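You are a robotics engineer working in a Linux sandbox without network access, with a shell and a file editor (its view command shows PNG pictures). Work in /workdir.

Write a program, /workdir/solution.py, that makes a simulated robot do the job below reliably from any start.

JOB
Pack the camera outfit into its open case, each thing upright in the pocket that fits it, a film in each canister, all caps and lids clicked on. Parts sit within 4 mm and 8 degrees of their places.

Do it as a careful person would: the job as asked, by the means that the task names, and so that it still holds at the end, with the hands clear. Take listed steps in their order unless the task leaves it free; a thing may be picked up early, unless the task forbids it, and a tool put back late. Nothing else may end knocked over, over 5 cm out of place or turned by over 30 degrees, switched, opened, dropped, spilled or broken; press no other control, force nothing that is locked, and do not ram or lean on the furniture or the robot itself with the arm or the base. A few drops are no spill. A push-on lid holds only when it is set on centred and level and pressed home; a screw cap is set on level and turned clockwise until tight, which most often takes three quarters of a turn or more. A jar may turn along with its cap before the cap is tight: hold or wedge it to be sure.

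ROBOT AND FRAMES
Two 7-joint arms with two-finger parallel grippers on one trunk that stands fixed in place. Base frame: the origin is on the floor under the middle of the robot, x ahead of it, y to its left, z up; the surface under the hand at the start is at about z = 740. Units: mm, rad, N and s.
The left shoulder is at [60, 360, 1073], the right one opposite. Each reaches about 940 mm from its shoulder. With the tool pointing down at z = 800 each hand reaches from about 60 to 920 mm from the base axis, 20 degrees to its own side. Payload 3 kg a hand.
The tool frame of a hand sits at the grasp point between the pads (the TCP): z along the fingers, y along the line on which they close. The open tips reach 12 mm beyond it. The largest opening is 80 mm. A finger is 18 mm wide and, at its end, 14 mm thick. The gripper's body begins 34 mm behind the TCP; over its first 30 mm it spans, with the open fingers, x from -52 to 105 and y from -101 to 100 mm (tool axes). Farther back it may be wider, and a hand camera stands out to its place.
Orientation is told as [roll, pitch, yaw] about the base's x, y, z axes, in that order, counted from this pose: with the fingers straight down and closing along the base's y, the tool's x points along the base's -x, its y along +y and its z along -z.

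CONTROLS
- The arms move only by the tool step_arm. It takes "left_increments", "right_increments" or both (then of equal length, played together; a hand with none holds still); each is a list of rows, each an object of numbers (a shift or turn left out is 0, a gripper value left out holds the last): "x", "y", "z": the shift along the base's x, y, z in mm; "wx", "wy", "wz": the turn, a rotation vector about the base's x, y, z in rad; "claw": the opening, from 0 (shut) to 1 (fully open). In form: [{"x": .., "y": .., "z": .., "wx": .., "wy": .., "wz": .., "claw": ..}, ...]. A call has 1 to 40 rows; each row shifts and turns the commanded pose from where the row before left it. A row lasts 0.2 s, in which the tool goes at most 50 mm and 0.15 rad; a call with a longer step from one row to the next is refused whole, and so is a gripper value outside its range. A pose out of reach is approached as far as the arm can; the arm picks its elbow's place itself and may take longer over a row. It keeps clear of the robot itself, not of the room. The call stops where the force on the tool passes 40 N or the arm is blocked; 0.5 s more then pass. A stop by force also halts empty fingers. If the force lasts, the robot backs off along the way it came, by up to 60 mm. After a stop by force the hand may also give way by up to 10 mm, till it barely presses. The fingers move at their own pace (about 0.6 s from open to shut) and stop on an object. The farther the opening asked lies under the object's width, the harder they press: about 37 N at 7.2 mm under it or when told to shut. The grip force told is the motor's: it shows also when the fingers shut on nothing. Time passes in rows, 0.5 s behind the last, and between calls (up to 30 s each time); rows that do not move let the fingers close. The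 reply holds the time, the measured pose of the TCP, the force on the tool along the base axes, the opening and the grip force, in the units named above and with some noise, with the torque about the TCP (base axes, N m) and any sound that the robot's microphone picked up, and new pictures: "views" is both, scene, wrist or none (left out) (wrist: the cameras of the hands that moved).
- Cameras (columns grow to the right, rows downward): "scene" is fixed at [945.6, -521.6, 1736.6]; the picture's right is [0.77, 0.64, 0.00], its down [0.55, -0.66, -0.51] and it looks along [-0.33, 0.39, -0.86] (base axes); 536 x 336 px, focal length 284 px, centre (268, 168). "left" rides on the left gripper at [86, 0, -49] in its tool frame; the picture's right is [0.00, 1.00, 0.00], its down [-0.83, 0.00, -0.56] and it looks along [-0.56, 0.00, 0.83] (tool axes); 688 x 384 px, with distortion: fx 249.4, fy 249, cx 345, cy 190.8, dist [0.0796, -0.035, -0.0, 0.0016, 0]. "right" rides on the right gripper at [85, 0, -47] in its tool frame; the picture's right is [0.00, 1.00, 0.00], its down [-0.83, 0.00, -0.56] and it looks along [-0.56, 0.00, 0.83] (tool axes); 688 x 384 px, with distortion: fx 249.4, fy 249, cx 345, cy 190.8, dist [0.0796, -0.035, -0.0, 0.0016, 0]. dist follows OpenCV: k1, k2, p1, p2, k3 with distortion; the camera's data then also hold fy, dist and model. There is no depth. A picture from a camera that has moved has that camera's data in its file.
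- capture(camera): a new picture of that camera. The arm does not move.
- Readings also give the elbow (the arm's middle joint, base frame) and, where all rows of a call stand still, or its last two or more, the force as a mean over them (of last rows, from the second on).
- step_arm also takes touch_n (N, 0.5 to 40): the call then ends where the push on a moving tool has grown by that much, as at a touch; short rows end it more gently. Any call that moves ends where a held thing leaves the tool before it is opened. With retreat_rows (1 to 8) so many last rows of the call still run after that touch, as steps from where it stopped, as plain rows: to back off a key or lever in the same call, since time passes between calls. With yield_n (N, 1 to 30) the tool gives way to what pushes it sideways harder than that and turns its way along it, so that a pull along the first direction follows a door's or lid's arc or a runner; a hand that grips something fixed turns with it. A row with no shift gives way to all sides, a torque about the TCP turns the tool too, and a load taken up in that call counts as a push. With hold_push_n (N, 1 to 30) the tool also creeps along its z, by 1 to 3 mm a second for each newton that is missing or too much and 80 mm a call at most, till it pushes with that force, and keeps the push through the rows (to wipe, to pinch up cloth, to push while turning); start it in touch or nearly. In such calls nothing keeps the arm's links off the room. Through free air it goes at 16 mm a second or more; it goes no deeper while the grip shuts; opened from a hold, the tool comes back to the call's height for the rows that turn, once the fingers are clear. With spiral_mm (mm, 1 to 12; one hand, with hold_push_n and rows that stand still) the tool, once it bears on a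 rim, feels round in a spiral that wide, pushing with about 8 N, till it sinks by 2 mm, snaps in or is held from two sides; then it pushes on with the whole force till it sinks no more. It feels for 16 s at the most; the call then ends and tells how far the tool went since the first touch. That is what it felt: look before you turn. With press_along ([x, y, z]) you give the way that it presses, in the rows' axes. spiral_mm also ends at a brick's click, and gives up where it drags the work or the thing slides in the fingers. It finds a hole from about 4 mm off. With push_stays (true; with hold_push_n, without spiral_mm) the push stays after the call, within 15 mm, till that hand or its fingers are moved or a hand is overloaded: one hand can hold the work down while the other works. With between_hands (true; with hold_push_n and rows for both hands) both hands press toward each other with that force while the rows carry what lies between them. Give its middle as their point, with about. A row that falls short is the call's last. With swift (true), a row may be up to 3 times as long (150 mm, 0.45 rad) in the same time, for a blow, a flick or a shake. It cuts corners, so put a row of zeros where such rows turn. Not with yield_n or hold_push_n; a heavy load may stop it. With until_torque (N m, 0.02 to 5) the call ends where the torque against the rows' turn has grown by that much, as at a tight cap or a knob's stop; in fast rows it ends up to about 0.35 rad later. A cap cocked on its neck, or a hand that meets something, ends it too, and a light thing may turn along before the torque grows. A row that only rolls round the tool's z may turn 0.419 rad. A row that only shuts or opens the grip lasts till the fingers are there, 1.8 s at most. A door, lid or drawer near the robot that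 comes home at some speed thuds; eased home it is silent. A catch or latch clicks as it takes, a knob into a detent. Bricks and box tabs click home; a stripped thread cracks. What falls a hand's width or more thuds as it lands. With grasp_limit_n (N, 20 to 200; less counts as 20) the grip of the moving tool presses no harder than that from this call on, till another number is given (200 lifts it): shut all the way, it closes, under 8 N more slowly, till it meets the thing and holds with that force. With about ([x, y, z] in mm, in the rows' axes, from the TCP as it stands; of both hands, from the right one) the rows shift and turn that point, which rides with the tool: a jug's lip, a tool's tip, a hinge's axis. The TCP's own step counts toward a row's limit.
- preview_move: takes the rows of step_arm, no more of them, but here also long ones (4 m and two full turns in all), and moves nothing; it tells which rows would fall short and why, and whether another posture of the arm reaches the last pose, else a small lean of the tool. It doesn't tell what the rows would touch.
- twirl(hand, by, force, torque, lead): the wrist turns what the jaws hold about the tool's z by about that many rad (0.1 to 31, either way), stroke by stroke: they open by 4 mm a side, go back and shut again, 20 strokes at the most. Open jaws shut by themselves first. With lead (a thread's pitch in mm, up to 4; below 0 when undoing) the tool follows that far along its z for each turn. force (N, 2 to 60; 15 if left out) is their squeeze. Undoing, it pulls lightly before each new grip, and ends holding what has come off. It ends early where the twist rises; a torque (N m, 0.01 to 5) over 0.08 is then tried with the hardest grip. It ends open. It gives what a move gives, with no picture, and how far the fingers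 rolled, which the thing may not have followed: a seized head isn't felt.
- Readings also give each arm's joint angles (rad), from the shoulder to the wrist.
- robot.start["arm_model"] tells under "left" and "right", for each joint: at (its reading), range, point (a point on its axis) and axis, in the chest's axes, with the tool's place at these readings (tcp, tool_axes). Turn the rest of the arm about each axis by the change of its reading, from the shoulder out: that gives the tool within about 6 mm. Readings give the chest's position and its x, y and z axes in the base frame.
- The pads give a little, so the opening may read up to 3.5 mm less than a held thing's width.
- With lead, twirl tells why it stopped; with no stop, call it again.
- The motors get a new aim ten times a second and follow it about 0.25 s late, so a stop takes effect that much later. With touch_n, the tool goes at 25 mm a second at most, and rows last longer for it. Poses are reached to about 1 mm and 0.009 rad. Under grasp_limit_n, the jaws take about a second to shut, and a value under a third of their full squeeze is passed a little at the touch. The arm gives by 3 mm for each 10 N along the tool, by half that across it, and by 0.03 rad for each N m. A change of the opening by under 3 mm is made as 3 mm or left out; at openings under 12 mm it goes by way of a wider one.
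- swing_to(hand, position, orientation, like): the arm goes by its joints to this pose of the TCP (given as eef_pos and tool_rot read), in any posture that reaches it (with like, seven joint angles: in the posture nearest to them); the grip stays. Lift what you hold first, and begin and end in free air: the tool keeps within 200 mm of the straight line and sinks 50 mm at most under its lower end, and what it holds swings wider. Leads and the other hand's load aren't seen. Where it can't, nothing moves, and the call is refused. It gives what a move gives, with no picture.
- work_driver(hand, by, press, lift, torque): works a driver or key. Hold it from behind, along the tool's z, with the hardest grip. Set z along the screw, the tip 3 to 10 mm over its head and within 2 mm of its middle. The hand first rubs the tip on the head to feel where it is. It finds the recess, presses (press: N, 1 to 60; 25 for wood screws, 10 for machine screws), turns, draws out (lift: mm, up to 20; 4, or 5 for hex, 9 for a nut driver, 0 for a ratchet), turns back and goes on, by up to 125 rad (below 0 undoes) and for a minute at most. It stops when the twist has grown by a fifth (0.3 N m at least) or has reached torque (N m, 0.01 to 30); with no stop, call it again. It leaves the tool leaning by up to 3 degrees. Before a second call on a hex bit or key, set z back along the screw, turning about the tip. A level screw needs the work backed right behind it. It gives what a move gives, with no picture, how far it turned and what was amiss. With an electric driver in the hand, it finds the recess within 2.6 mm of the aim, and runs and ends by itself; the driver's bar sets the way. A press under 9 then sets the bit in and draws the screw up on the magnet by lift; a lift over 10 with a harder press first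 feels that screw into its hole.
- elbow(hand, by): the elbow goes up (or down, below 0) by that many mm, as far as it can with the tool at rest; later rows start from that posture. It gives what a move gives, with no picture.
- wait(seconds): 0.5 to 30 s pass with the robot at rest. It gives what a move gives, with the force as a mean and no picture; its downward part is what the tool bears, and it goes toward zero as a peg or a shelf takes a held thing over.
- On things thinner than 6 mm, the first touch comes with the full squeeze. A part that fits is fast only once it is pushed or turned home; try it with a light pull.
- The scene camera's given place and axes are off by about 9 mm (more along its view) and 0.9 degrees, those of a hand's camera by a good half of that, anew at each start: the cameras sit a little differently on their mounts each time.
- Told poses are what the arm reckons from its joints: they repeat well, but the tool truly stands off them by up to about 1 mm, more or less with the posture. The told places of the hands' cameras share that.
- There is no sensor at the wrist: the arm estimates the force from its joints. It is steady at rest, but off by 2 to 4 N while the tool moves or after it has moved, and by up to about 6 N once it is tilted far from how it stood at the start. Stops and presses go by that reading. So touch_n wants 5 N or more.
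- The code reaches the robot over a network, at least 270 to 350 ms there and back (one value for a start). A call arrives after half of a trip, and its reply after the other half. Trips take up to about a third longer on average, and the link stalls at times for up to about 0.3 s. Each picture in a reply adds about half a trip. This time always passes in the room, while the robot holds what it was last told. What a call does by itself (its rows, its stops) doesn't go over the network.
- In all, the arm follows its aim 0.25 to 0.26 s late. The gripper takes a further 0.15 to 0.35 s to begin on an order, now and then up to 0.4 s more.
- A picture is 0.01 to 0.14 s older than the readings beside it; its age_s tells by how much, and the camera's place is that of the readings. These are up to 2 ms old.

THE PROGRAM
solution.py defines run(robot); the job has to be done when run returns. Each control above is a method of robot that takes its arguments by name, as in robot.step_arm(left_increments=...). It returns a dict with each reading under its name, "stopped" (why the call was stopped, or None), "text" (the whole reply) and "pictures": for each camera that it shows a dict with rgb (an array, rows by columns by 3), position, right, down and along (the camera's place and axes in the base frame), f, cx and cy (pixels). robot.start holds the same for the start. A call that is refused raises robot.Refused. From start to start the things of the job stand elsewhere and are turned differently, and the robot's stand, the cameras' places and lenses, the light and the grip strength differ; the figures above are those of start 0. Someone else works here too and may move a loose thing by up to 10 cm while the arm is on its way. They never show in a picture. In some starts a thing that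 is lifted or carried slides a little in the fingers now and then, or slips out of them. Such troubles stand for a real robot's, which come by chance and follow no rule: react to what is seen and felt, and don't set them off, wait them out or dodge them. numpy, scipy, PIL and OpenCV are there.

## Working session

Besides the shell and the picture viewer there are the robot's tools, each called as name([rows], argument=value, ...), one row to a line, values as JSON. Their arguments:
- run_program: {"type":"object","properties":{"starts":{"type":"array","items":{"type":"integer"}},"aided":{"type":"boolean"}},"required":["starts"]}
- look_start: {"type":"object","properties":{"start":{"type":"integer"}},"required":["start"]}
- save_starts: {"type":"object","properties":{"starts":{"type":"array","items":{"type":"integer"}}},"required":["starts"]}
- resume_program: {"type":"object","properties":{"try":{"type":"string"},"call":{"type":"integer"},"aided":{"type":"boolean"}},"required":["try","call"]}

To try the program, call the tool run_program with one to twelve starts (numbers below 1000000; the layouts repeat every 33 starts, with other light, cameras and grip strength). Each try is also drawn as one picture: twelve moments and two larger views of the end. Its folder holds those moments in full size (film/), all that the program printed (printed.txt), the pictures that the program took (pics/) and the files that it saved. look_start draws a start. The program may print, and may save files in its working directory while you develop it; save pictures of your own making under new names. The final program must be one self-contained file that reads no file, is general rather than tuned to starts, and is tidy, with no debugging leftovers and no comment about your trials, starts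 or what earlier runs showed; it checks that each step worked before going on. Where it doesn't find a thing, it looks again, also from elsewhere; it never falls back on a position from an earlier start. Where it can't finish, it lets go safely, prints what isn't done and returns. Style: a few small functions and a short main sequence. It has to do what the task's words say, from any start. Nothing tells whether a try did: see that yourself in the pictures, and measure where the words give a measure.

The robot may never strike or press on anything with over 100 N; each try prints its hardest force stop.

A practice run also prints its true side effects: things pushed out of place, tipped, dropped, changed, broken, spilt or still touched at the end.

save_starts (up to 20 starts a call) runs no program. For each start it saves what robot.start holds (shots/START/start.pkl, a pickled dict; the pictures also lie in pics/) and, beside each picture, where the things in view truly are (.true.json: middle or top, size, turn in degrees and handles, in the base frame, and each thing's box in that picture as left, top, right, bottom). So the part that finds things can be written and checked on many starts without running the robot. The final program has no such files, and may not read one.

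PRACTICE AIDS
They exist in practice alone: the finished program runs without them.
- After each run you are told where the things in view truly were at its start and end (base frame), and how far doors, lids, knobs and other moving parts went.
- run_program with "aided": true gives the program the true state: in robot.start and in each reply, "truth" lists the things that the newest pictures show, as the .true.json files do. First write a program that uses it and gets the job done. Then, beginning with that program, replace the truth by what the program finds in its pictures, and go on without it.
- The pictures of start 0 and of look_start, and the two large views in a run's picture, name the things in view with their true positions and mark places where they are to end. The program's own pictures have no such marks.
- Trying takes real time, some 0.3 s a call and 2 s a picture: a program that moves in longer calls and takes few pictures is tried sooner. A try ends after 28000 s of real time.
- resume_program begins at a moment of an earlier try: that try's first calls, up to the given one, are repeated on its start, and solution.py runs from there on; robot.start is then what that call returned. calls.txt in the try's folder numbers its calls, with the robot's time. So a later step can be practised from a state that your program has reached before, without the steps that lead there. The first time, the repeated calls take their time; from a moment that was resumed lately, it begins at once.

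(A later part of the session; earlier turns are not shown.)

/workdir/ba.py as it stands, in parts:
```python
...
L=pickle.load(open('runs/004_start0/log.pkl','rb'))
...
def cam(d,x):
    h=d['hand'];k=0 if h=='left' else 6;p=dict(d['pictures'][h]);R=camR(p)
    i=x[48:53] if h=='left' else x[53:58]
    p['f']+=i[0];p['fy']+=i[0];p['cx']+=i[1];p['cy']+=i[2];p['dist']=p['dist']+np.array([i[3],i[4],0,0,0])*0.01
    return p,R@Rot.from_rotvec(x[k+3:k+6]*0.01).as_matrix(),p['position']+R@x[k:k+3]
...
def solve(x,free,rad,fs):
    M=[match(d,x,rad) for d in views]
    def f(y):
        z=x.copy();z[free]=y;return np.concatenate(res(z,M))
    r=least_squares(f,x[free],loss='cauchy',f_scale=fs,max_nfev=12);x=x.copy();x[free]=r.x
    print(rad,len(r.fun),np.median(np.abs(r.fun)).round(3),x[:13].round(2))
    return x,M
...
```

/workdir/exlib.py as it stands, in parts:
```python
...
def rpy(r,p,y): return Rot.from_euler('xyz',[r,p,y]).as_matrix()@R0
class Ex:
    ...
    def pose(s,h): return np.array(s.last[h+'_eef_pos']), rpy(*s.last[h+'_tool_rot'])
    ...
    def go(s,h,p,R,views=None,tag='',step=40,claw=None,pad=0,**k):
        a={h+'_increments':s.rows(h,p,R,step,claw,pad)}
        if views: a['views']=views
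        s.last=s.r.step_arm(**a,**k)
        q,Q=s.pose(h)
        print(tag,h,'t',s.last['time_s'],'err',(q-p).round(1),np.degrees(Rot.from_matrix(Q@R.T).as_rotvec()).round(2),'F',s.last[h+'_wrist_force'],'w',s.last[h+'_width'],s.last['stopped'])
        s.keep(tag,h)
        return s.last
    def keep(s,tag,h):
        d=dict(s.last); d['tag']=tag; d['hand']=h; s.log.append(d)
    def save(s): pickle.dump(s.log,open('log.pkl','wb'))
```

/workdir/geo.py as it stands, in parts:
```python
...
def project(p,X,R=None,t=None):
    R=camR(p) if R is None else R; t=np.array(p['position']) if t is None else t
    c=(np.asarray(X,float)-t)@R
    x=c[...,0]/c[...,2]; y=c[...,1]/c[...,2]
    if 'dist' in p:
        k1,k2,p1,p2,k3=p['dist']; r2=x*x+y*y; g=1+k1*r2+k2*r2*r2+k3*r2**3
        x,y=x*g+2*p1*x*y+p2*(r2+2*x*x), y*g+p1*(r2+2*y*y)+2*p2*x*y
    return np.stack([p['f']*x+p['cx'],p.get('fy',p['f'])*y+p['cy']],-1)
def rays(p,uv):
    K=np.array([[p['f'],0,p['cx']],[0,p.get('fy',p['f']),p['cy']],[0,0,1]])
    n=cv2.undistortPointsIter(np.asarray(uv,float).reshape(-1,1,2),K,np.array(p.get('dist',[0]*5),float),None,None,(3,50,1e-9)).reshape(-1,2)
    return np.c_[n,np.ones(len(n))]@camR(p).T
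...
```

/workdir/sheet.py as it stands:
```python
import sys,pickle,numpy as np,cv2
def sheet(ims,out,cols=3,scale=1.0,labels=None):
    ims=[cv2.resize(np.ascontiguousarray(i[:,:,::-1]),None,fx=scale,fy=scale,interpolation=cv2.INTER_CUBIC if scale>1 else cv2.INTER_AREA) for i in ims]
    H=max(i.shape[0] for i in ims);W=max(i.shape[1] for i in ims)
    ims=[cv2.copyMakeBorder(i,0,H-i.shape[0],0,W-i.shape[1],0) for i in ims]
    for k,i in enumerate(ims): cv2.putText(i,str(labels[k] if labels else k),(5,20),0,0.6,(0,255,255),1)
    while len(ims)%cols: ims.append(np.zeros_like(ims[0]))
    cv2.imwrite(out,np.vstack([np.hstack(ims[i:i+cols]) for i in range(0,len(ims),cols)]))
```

View /workdir/view/a.png

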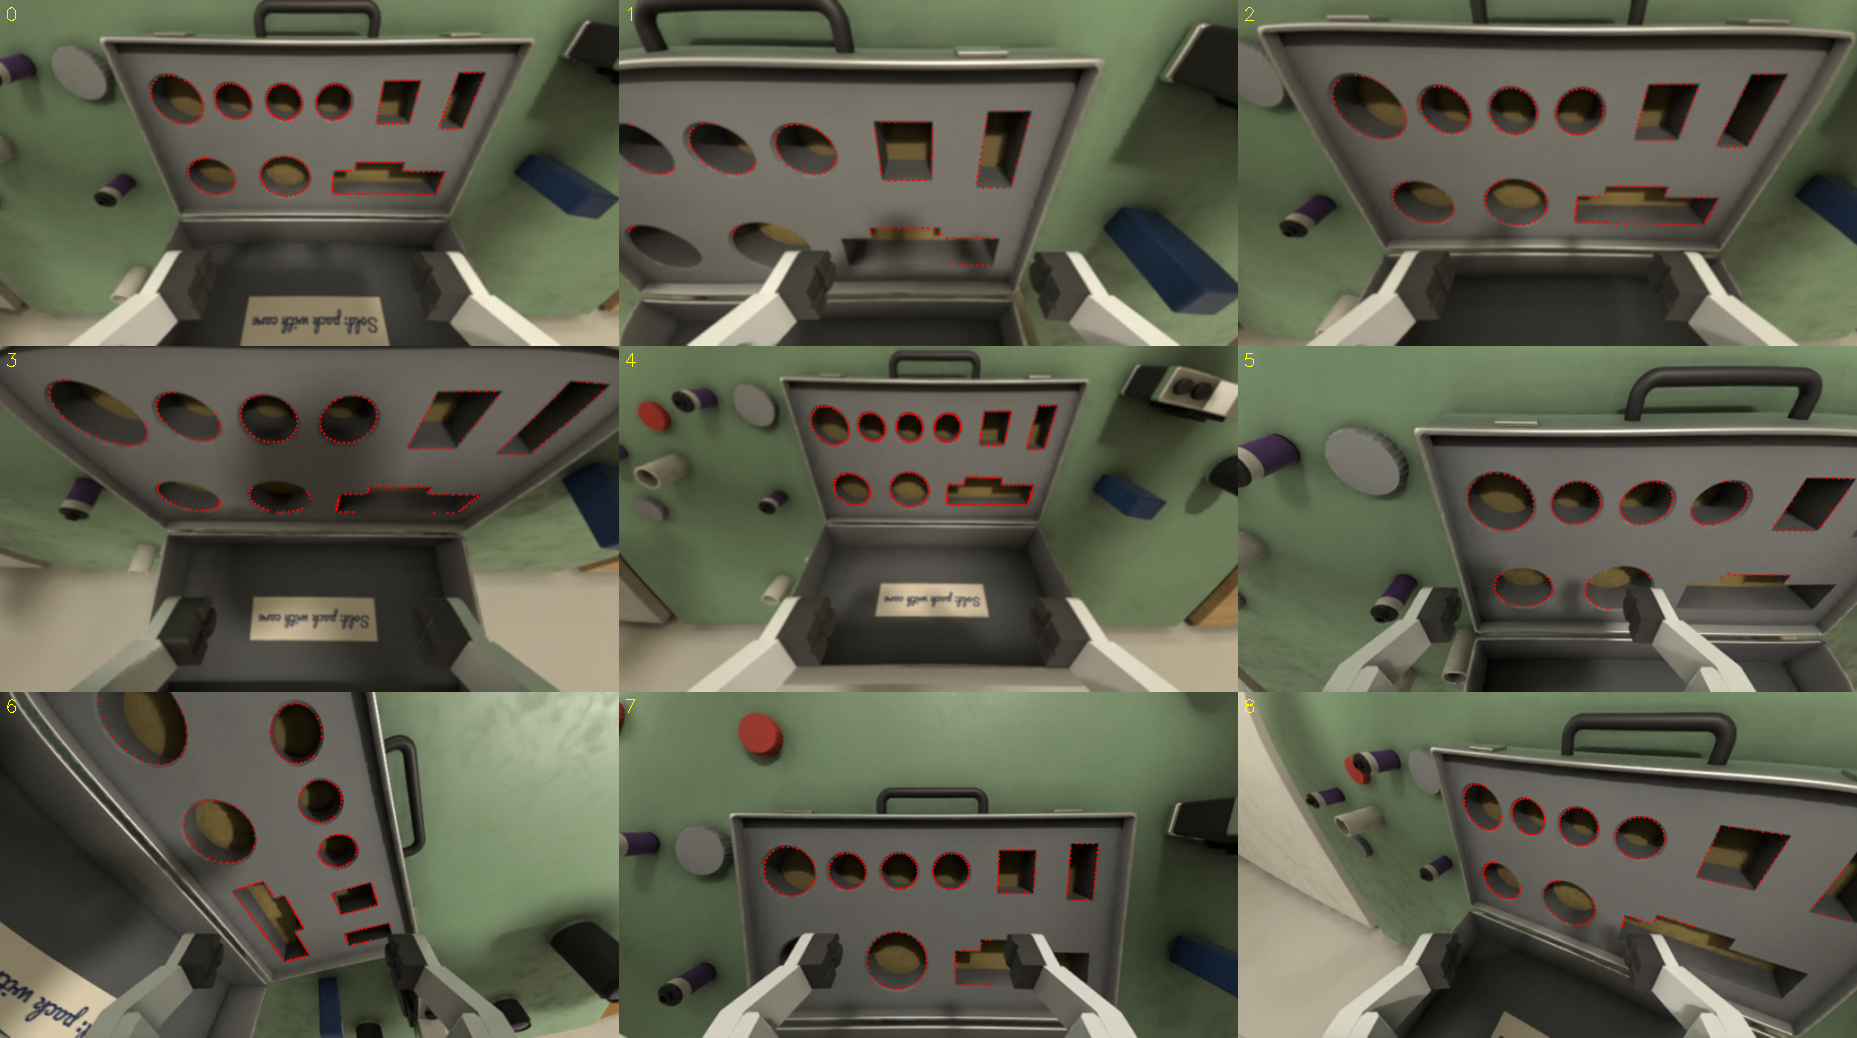

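```bash
cd /workdir; cat > rect.py <<'E'
from ba import *
x=np.load('x_a.npy')
def plane(i,o,u,v,ur,vr,s=0.25,gain=1.5,grid=10):
    d=L[i];p,R,t=cam(d,x)
    us=np.arange(ur[0],ur[1],s);vs=np.arange(vr[1],vr[0],-s)
    U,V=np.meshgrid(us,vs);P=np.array(o,float)+U[...,None]*np.array(u,float)+V[...,None]*np.array(v,float)
    uv=project(p,P,R,t).astype(np.float32);c=(P-t)@R
    im=cv2.remap(p['rgb'],uv[...,0],uv[...,1],cv2.INTER_CUBIC)
    im[(c[...,2]<1)|(np.hypot(c[...,0],c[...,1])>1.5*c[...,2])]=0
    im=np.clip(im*gain,0,255).astype(np.uint8)
    for a in np.arange(np.ceil(ur[0]/grid)*grid,ur[1],grid):
        for b in np.arange(np.ceil(vr[0]/grid)*grid,vr[1],grid):
            cv2.circle(im,(int(round((a-ur[0])/s)),int(round((vr[1]-b)/s))),1,(255,0,255) if a and b else (255,255,0),-1)
    return im
def tri(obs):
    A=np.zeros((3,3));b=np.zeros(3);ls=[]
    for i,uv in obs:
        p,R,t=cam(L[i],x);q=dict(p);q['right'],q['down'],q['along']=R.T
        d=rays(q,[uv])[0];d/=np.linalg.norm(d);M=np.eye(3)-np.outer(d,d);A+=M;b+=M@t;ls.append((M,t))
    X=np.linalg.solve(A,b);return X.round(1),[np.linalg.norm(M@(X-t)).round(1) for M,t in ls]
E
python3 - <<'E'
from rect import *
o=[654.5,-19.25,0]
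ims=[]
for z in (786,792):
  for i in (13,29,37,41):
    ims.append(plane(i,np.add(o,[0,0,z]),[0,-1,0],[1,0,0],(-200,200),(-160,140),s=0.9,grid=20))
sheet(ims,'view/a.png',cols=4)
sheet([L[i]['pictures'][L[i]['hand']]['rgb'] for i in (13,14,27,28,41,52)],'view/b.png',cols=2,scale=1.35,labels=(13,14,27,28,41,52))
E
```

```text
(no output)
```

View /workdir/view/a.png

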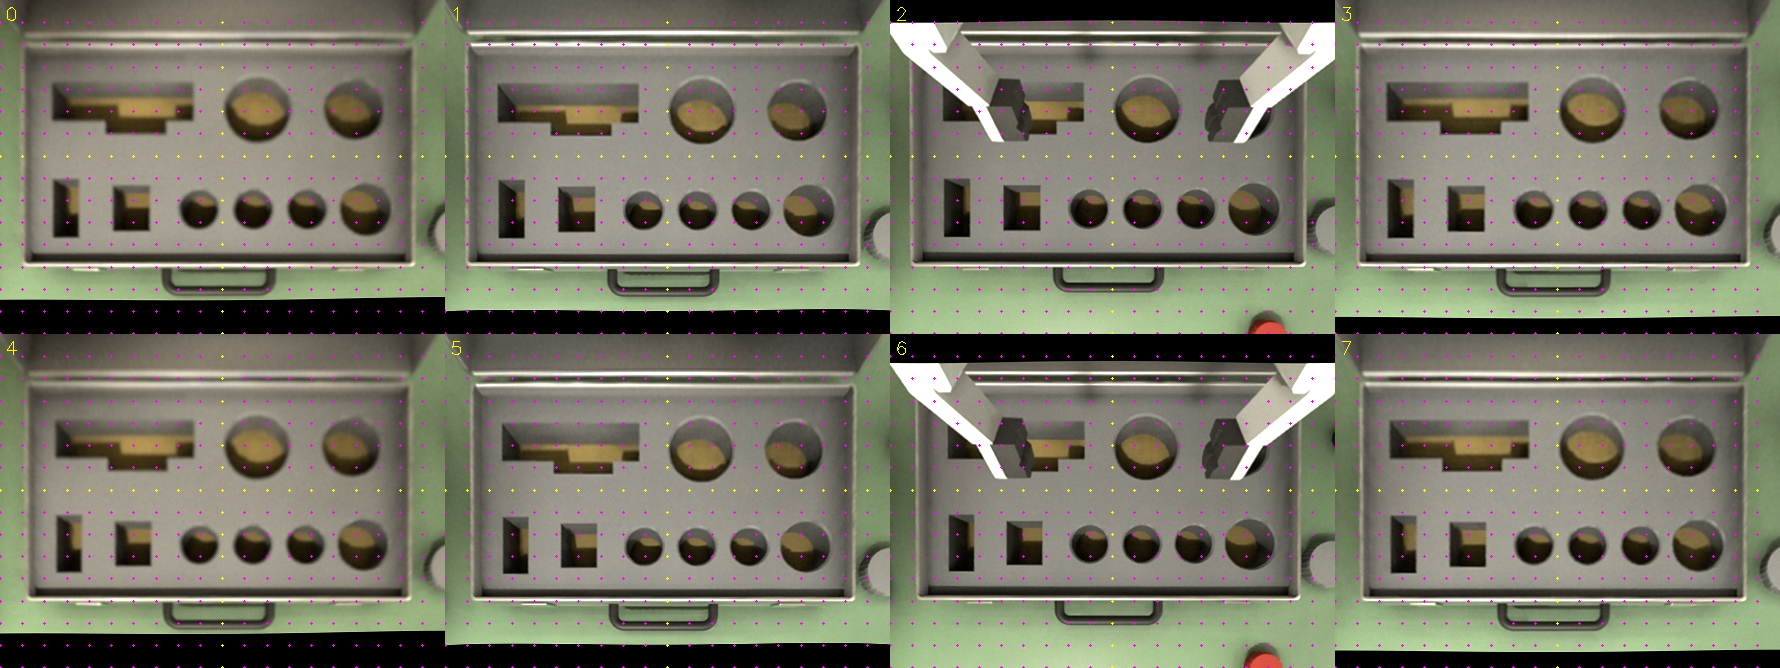

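View /workdir/view/b.png

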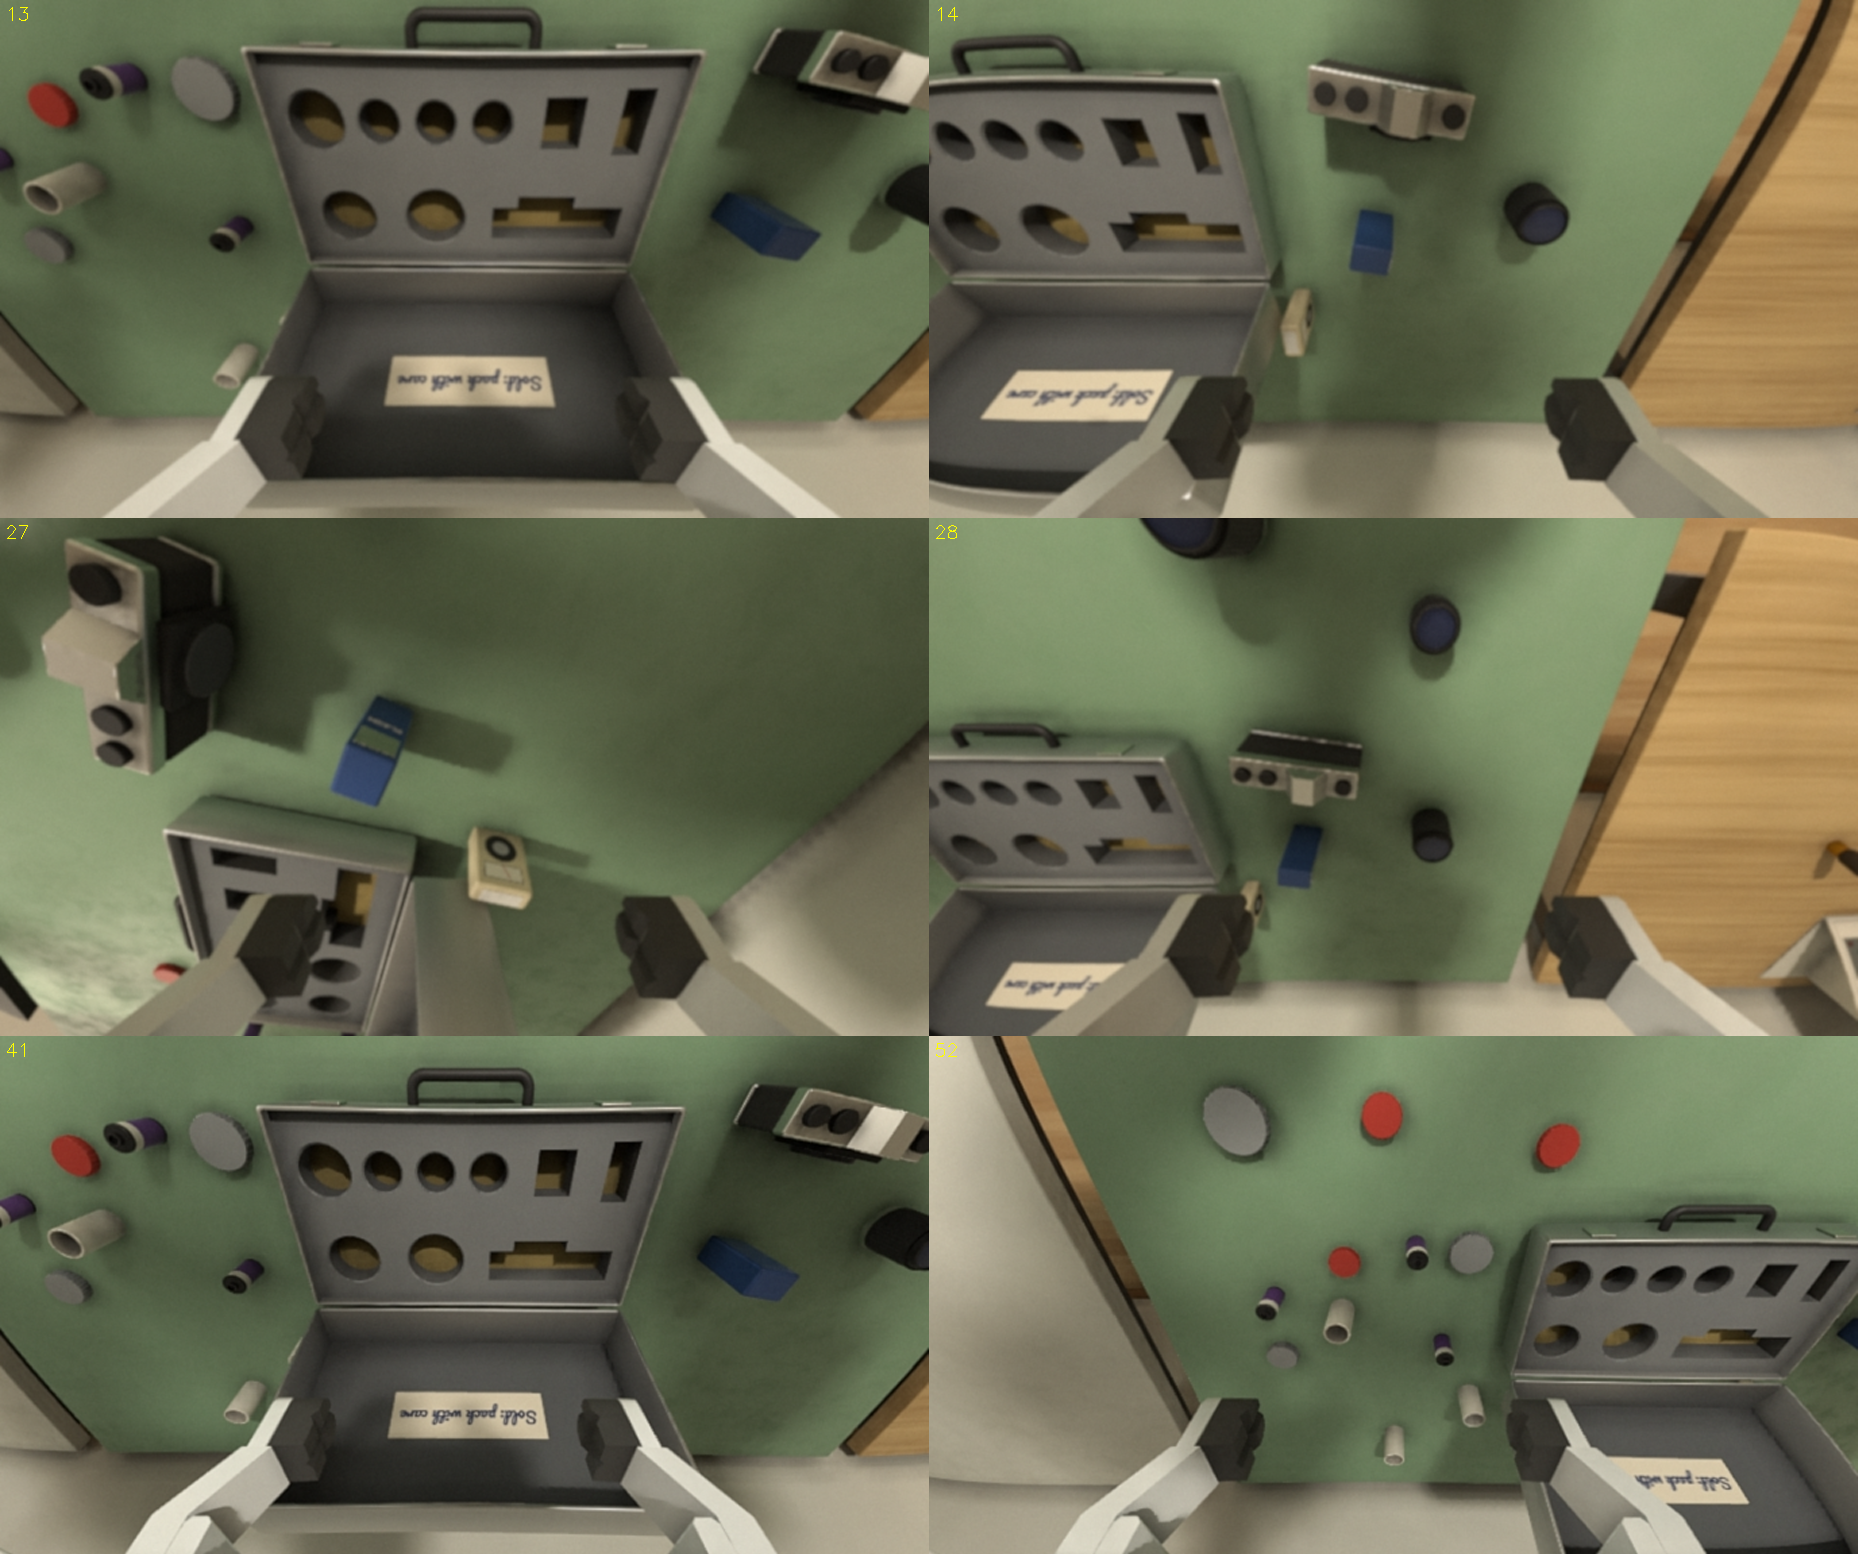

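```bash
cd /workdir; python3 - <<'E'
from rect import *
a=np.radians(81);ex=np.array([np.cos(a),np.sin(a),0]);ey=np.array([-np.sin(a),np.cos(a),0]);ez=np.array([0,0,1.])
o=np.array([574,295,740.])
ims=[];lab=[]
for z in (62,68,76,86):
  for i in (15,16,18):
    ims.append(plane(i,o+ez*z,ex,ey,(-80,80),(-45,45),s=0.27));lab.append(f'{i} z{z}')
for i,y in ((15,23),(20,-11),(20,-21)):
    ims.append(plane(i,o+ey*y,ex,ez,(-80,80),(-2,90),s=0.27,gain=2.5));lab.append(f'{i} y{y}')
sheet(ims,'view/a.png',cols=3,labels=lab)
ims=[];lab=[]
for i,c,zs in ((21,(679,447),(0,4,52,60)),(23,(428,434),(0,4,36,44)),(25,(352,264),(0,4,80,88)),(45,(679,-417),(0,4,50,53)),(44,(583,-321),(0,30,42,47)),(48,(448,-359),(0,4,8,10)),(49,(456,-496),(0,4,10,12))):
  for z in zs:
    ims.append(plane(i,[*c,740+z],[0,-1,0],[1,0,0],(-40,40),(-40,40),s=0.35,gain=2.2));lab.append(f'{i} z{z}')
sheet(ims,'view/b.png',cols=8,labels=lab)
E
```

```text
(no output)
```

View /workdir/view/a.png

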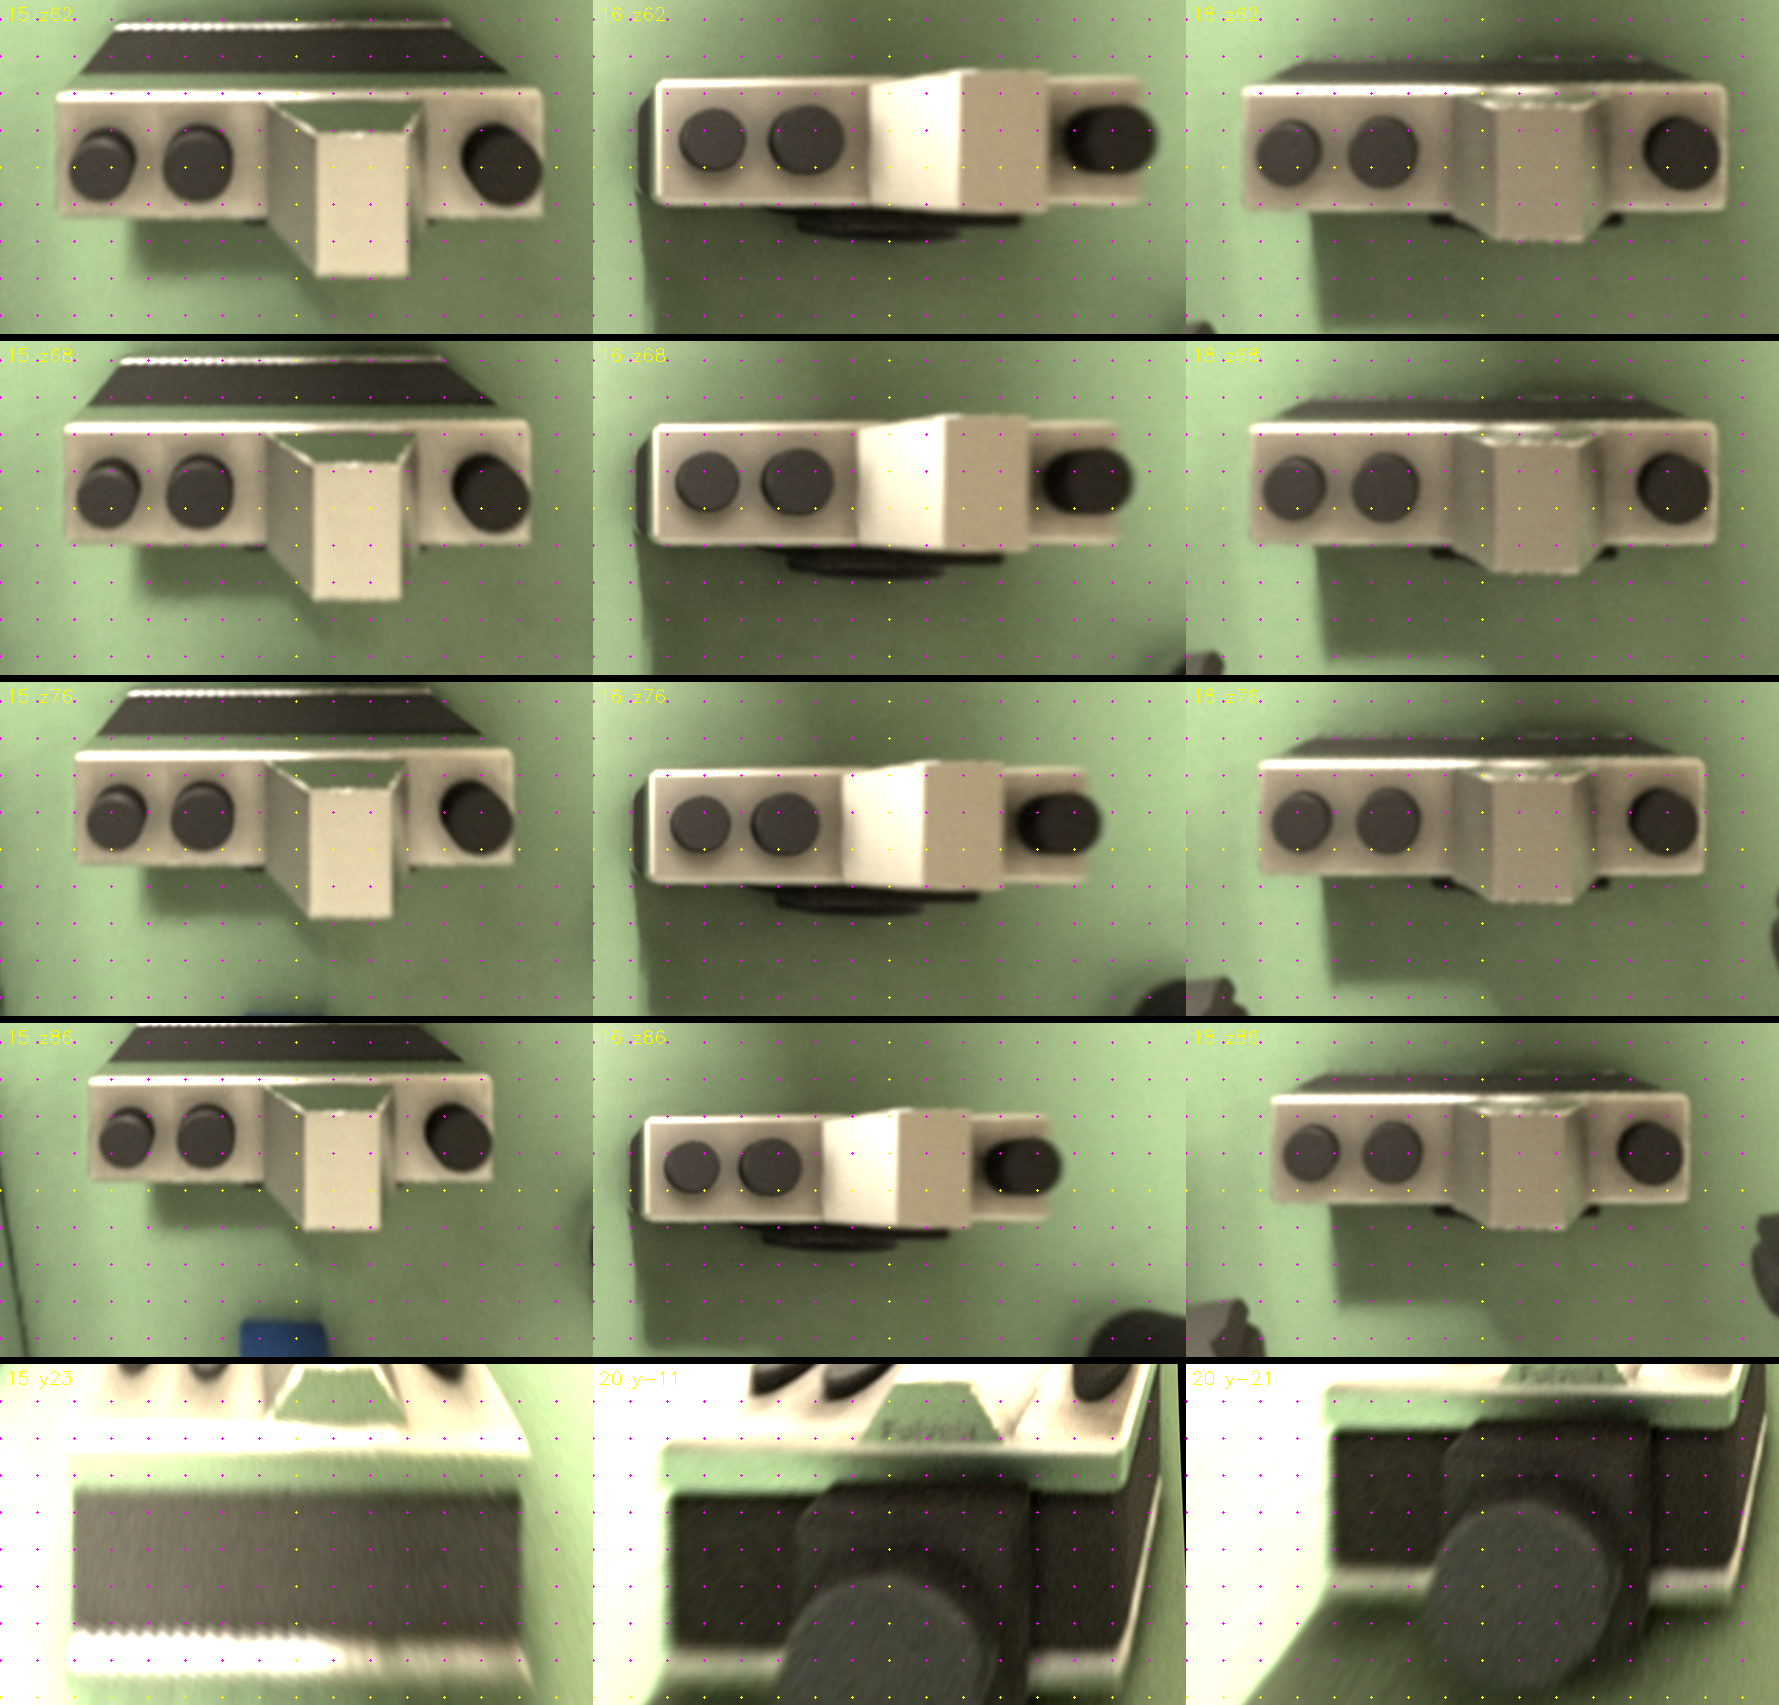

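View /workdir/view/b.png

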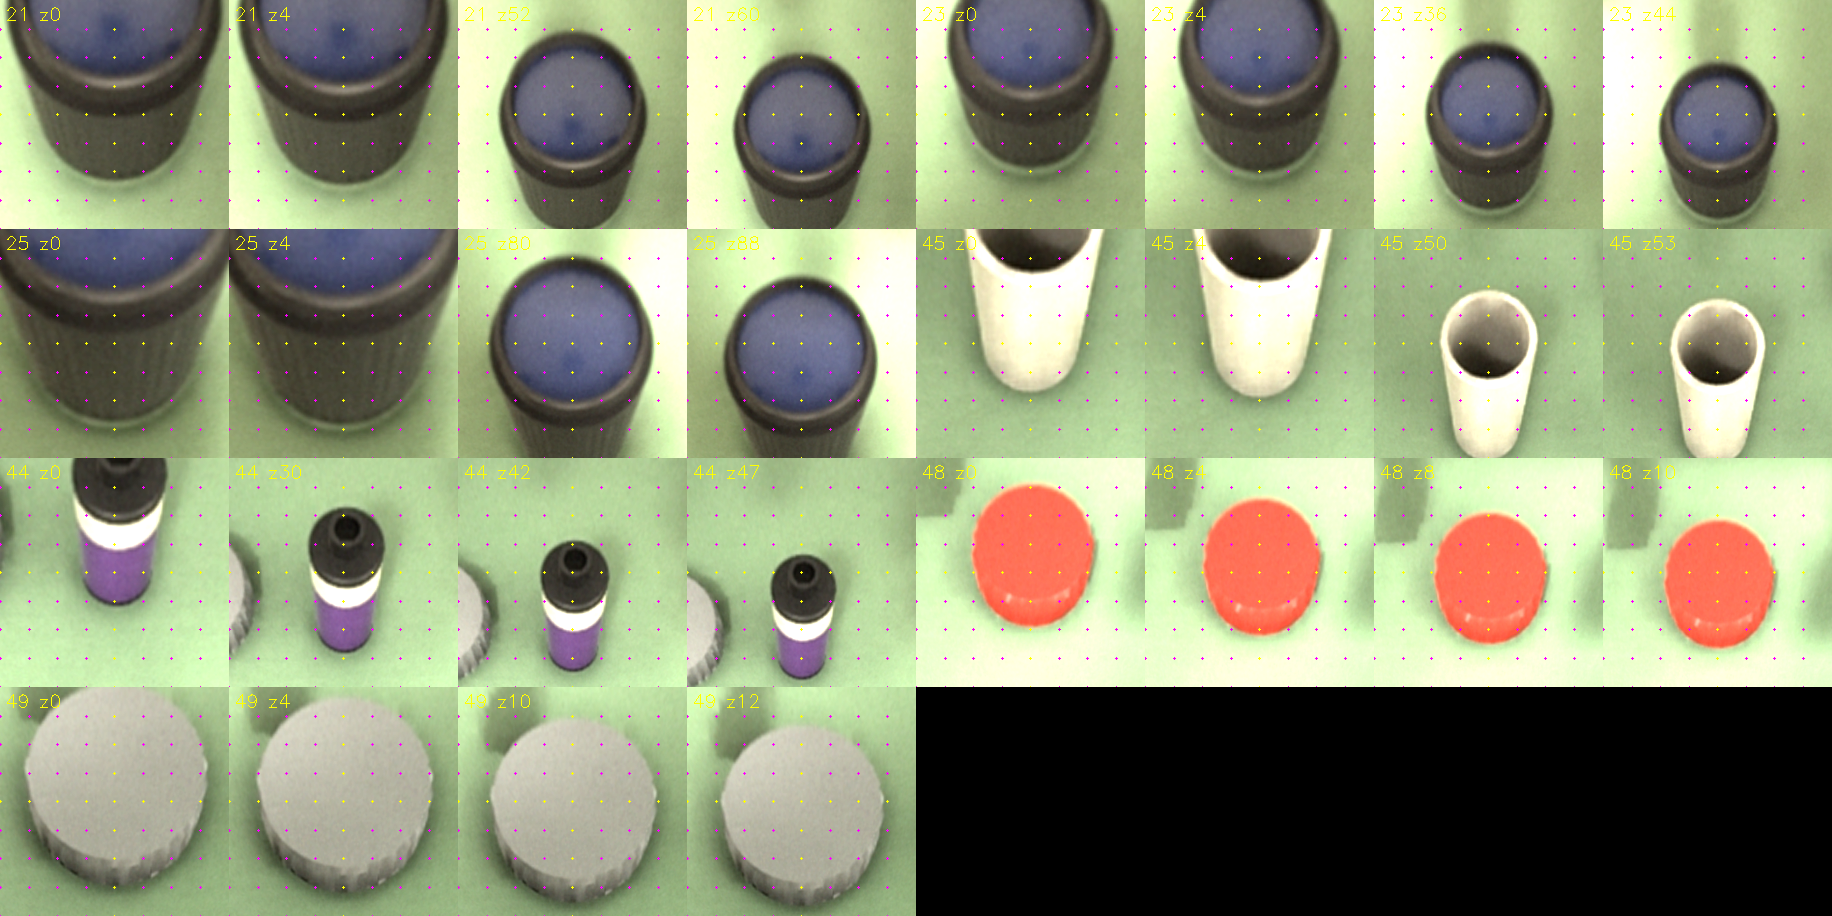

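```bash
cd /workdir; cat exlib.py > solution.py; cat >> solution.py <<'E'
def extra(e):
    t=[l for l in e.last['text'].split('\n') if not any(l.startswith(k) for k in('time_s','left','right','chest'))]
    if t: print('   TEXT',t)
def call(e,h,rows,tag='',**k):
    e.last=e.r.step_arm(**{h+'_increments':rows},**k); s=e.last
    print(tag,'t',s['time_s'],s[h+'_eef_pos'],s[h+'_tool_rot'],'F',s[h+'_wrist_force'],'M',s[h+'_moment'],'w',s[h+'_width'],s[h+'_finger_force'],s['stopped']); extra(e); e.keep(tag,h)
def tr(e,name):
    print('   TRUE',[(t['centre'],t['tilt'],t['yaw'],t['foot_top_z']) for t in e.last.get('truth',[]) if t['name']==name])
def carry(e,h,name,src,dst,zg,zp,yaw0,yaw1,w,press=False,depth=40):
    e.go(h,[*src,900],rpy(0,0,yaw0),claw=min(1,(w+16)/80))
    e.go(h,[*src,zg+30],rpy(0,0,yaw0),pad=2)
    e.go(h,[*src,zg],rpy(0,0,yaw0),step=10,pad=3,views='wrist',tag='pre '+name)
    call(e,h,[{'claw':0}],'shut '+name,views='wrist'); tr(e,name)
    e.go(h,[*src,900],rpy(0,0,yaw0),pad=2,views='wrist',tag='lifted '+name); tr(e,name)
    e.go(h,[*dst,900],rpy(0,0,yaw1),pad=2)
    e.go(h,[*dst,zp+depth+10],rpy(0,0,yaw1),pad=3,views='wrist',tag='over '+name); tr(e,name)
    e.go(h,[*dst,zp+depth+3],rpy(0,0,yaw1),pad=4,tag='over2')
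    call(e,h,[{'z':-2}]*int((depth+9)/2),'down '+name,touch_n=6,views='wrist'); tr(e,name)
    if press:
        for n in (6,12,20,28):
            call(e,h,[{'z':0}]*6,f'press {n}',hold_push_n=n)
        call(e,h,[{'z':0}]*2,'after',views='wrist'); tr(e,name)
    call(e,h,[{'claw':min(1,(w+8)/80)}],'open')
    p,R=e.pose(h)
    e.go(h,[*dst,880],R,pad=2,views='wrist',tag='left '+name); tr(e,name)
def run(robot):
    e=Ex(robot)
    h='right'
    e.go(h,[600,-330,950],rpy(0,0,0))
    for i in range(4):
        e.last=robot.wait(seconds=0.5); print(e.last[h+'_eef_pos'],e.last[h+'_tool_rot'],e.last[h+'_wrist_force'])
    for i in range(4): call(e,h,[{'x':0.3}])
    for i in range(3): call(e,h,[{'x':0}])
    for i in range(2): call(e,h,[{'y':-0.6},{'y':0},{'y':0}])
    p,R=e.pose(h)
    for x,z,t in [(840,800,0),(855,800,0),(865,800,0),(900,790,.3),(920,790,.4),(935,790,.55),(945,790,.7),(950,790,.7),(955,790,.7),(960,790,.7),(950,790,.8)]:
        d=np.array([x,-350,z])-p
        r=robot.preview_move(right_increments=[dict(x=d[0],y=d[1],z=d[2],wy=-t)])
        print(x,z,t,{k:v for k,v in r.items() if k!='text'},r['text'])
    e.go(h,[700,-420,900],rpy(-0.0,-0.5,1.2),views='wrist',tag='side')
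    e.go(h,[780,-420,950],rpy(-0.0,-0.7,1.57),views='wrist',tag='side')
    e.go(h,[600,-400,950],rpy(0,0,0))
    carry(e,h,'film canister',(679,-417),(608.5,-47.25),790,796,0,0,33,depth=36)
    carry(e,h,'film roll',(583,-321),(608.5,-47.25),789,812,0,0,24,depth=33)
    carry(e,h,'canister lid',(448,-359),(608.5,-47.25),753.5,802,0,1.57,39,press=True,depth=10)
    e.go(h,[500,-400,950],rpy(0,0,0))
    h='left'
    carry(e,h,'short lens',(428,434),(608.7,-151.2),782,788,0,-1.0,45,depth=36)
    e.go(h,[550,250,950],rpy(0,0,0))
    e.go(h,[780,400,950],rpy(-0.0,-0.7,-1.57),views='wrist',tag='side')
    e.go(h,[550,250,950],rpy(0,0,0))
    h='right'
    carry(e,h,'small lens cap',(760,-509),(608.7,-151.2),754,796,0,0.8,45,press=True,depth=12)
    e.go(h,[500,-400,950],rpy(0,0,0))
    e.save()
E
```

```text
(no output)
```

run_program(starts=[0], aided=true)

```text
start 0: the program ran to its end; ended at 190 s after 98 calls; force stops 0; side effects: none; picture: runs/005_start0/film.png
truly, at the start (base frame, mm): film camera middle [574.0, 295.0, 783.0], turned 81.0 degrees; light meter middle [832.0, 178.0, 776.0], turned 89.0 degrees; flash unit middle [707.0, 277.0, 781.0], turned 169.0 degrees; short lens middle [428.0, 434.0, 762.0], turned 89.0 degrees; medium lens middle [679.0, 447.0, 770.0], turned -86.0 degrees; long lens middle [352.0, 264.0, 784.0], turned -75.0 degrees; film canister middle [949.0, -346.0, 766.0], turned 102.0 degrees; film roll middle [734.0, -278.0, 763.0], turned -74.0 degrees; film canister middle [843.0, -228.0, 766.0], turned 138.0 degrees; film roll middle [656.0, -502.0, 763.0], turned -86.0 degrees; film canister middle [679.0, -417.0, 766.0], turned -1.0 degrees; film roll middle [583.0, -321.0, 763.0], turned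 85.0 degrees; small lens cap middle [760.0, -509.0, 746.0], turned 171.0 degrees; medium lens cap middle [592.0, -256.0, 746.0], turned -144.0 degrees; large lens cap middle [456.0, -496.0, 746.0], turned -157.0 degrees; canister lid middle [448.0, -359.0, 745.0], turned 87.0 degrees
truly, at the end (base frame, mm): film camera middle [574.0, 295.0, 783.0], turned 81.0 degrees; light meter middle [832.0, 178.0, 776.0], turned 89.0 degrees; flash unit middle [707.0, 277.0, 781.0], turned 169.0 degrees; short lens middle [610.0, -151.0, 774.0], turned 32.0 degrees; medium lens middle [679.0, 447.0, 770.0], turned -86.0 degrees; long lens middle [352.0, 264.0, 784.0], turned -75.0 degrees; film canister middle [949.0, -346.0, 766.0], turned 102.0 degrees; film roll middle [734.0, -278.0, 763.0], turned -74.0 degrees; film canister middle [843.0, -228.0, 766.0], turned 138.0 degrees; film roll middle [656.0, -502.0, 763.0], turned -86.0 degrees; film canister middle [608.0, -47.0, 778.0], turned -3.0 degrees; small lens cap middle [610.0, -151.0, 794.0], turned -143.0 degrees; medium lens cap middle [592.0, -256.0, 746.0], turned -144.0 degrees; large lens cap middle [456.0, -496.0, 746.0], turned -157.0 degrees; canister lid middle [608.0, -47.0, 804.0], turned 176.0 degrees; canister lid middle [606.0, -408.0, 745.0], turned -82.0 degrees
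.3, 0.4, -0.2] w 61.0 None
 right t 158.4 err [-0.3  0.2  0.7] [ 0.   -0.11  0.  ] F [0.1, -0.2, 0.6] w 61.0 None
pre small lens cap right t 160.6 err [ 0.6  0.1 -0.3] [0. 0. 0.] F [-1.0, -1.0, -0.1] w 61.0 None
shut small lens cap t 162.8 [760.6, -509.0, 753.9] [0.0, -0.002, 0.0] F [-1.0, -0.9, 0.1] M [0.33, 0.03, 0.18] w 43.6 37.3 None
   TRUE [([760.0, -509.0, 746.0], 0, 171.0, [740.0, 752.0])]
lifted small lens cap right t 165.0 err [-0.7 -0.2  0.2] [0. 0. 0.] F [-0.9, -0.7, 0.1] w 43.6 None
   TRUE [([759.0, -509.0, 892.0], 0, 171.0, [886.0, 898.0])]
 right t 168.3 err [-0.2  0.7  0.2] [-0.08 -0.08 -0.11] F [-0.2, 0.3, 0.6] w 43.6 None
over small lens cap right t 170.3 err [-0.1 -0.7 -0.2] [-0.08 -0.08 -0.11] F [-1.5, -0.5, 0.9] w 43.6 None
   TRUE [([608.0, -152.0, 810.0], 0, -143.0, [804.0, 816.0])]
over2 right t 172.3 err [-0.1  0.2 -0.7] [-0.08  0.08  0.34] F [-2.3, -0.6, 1.1] w 43.6 None
down small lens cap t 173.8 [609.0, -150.8, 809.6] [0.0, 0.002, 0.806] F [-1.5, -1.1, 0.4] M [0.33, -0.06, 0.27] w 43.6 36.6 stopped in row 4 (right hand): the force on the tool changed by as much as was asked; the commanded pose now lies on the row's line, as far along as the tool got
   TEXT ["stopped in row 4 (right hand): the force on the tool changed by as much as was asked; the commanded pose now lies on the row's line, as far along as the tool got"]
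   TRUE [([608.0, -151.0, 802.0], 3, -143.0, [794.0, 809.0])]
press 6 t 176.0 [608.9, -151.2, 803.8] [0.0, 0.003, 0.806] F [-2.1, -0.9, 4.7] M [0.15, 0.04, 0.33] w 43.6 37.4 None
press 12 t 178.2 [609.5, -150.9, 802.6] [-0.002, 0.002, 0.806] F [-4.6, -1.5, 11.7] M [0.14, 0.04, 0.34] w 43.6 37.1 None
press 20 t 180.2 [609.8, -150.6, 801.9] [-0.002, -0.002, 0.806] F [-6.7, -2.0, 20.8] M [0.22, 0.08, 0.27] w 43.4 36.6 None
   TEXT ['heard: snap']
press 28 t 182.2 [610.5, -150.2, 801.5] [-0.001, -0.005, 0.808] F [-8.2, -2.9, 28.0] M [0.3, 0.1, 0.29] w 43.4 36.6 None
after t 183.4 [610.7, -150.1, 801.6] [-0.004, -0.007, 0.806] F [-5.5, -2.9, 25.4] M [0.29, 0.0, 0.27] w 43.4 36.5 None
   TRUE [([610.0, -151.0, 794.0], 0, -143.0, [788.0, 800.0])]
open t 185.8 [610.6, -150.1, 801.6] [-0.004, -0.007, 0.806] F [-0.3, 0.5, 0.3] M [0.26, -0.01, 0.19] w 53.5 0.0 None
left small lens cap right t 187.4 err [ -2.1  -1.  -12.4] [-0.21  0.36  0.  ] F [-0.7, -0.2, -0.6] w 53.5 None
   TRUE [([610.0, -151.0, 794.0], 0, -143.0, [788.0, 800.0])]
 right t 190.1 err [ 0.1 -0.3 -0.3] [ 0.23 -0.   -0.11] F [-0.5, -0.1, 0.4] w 53.5 None
```

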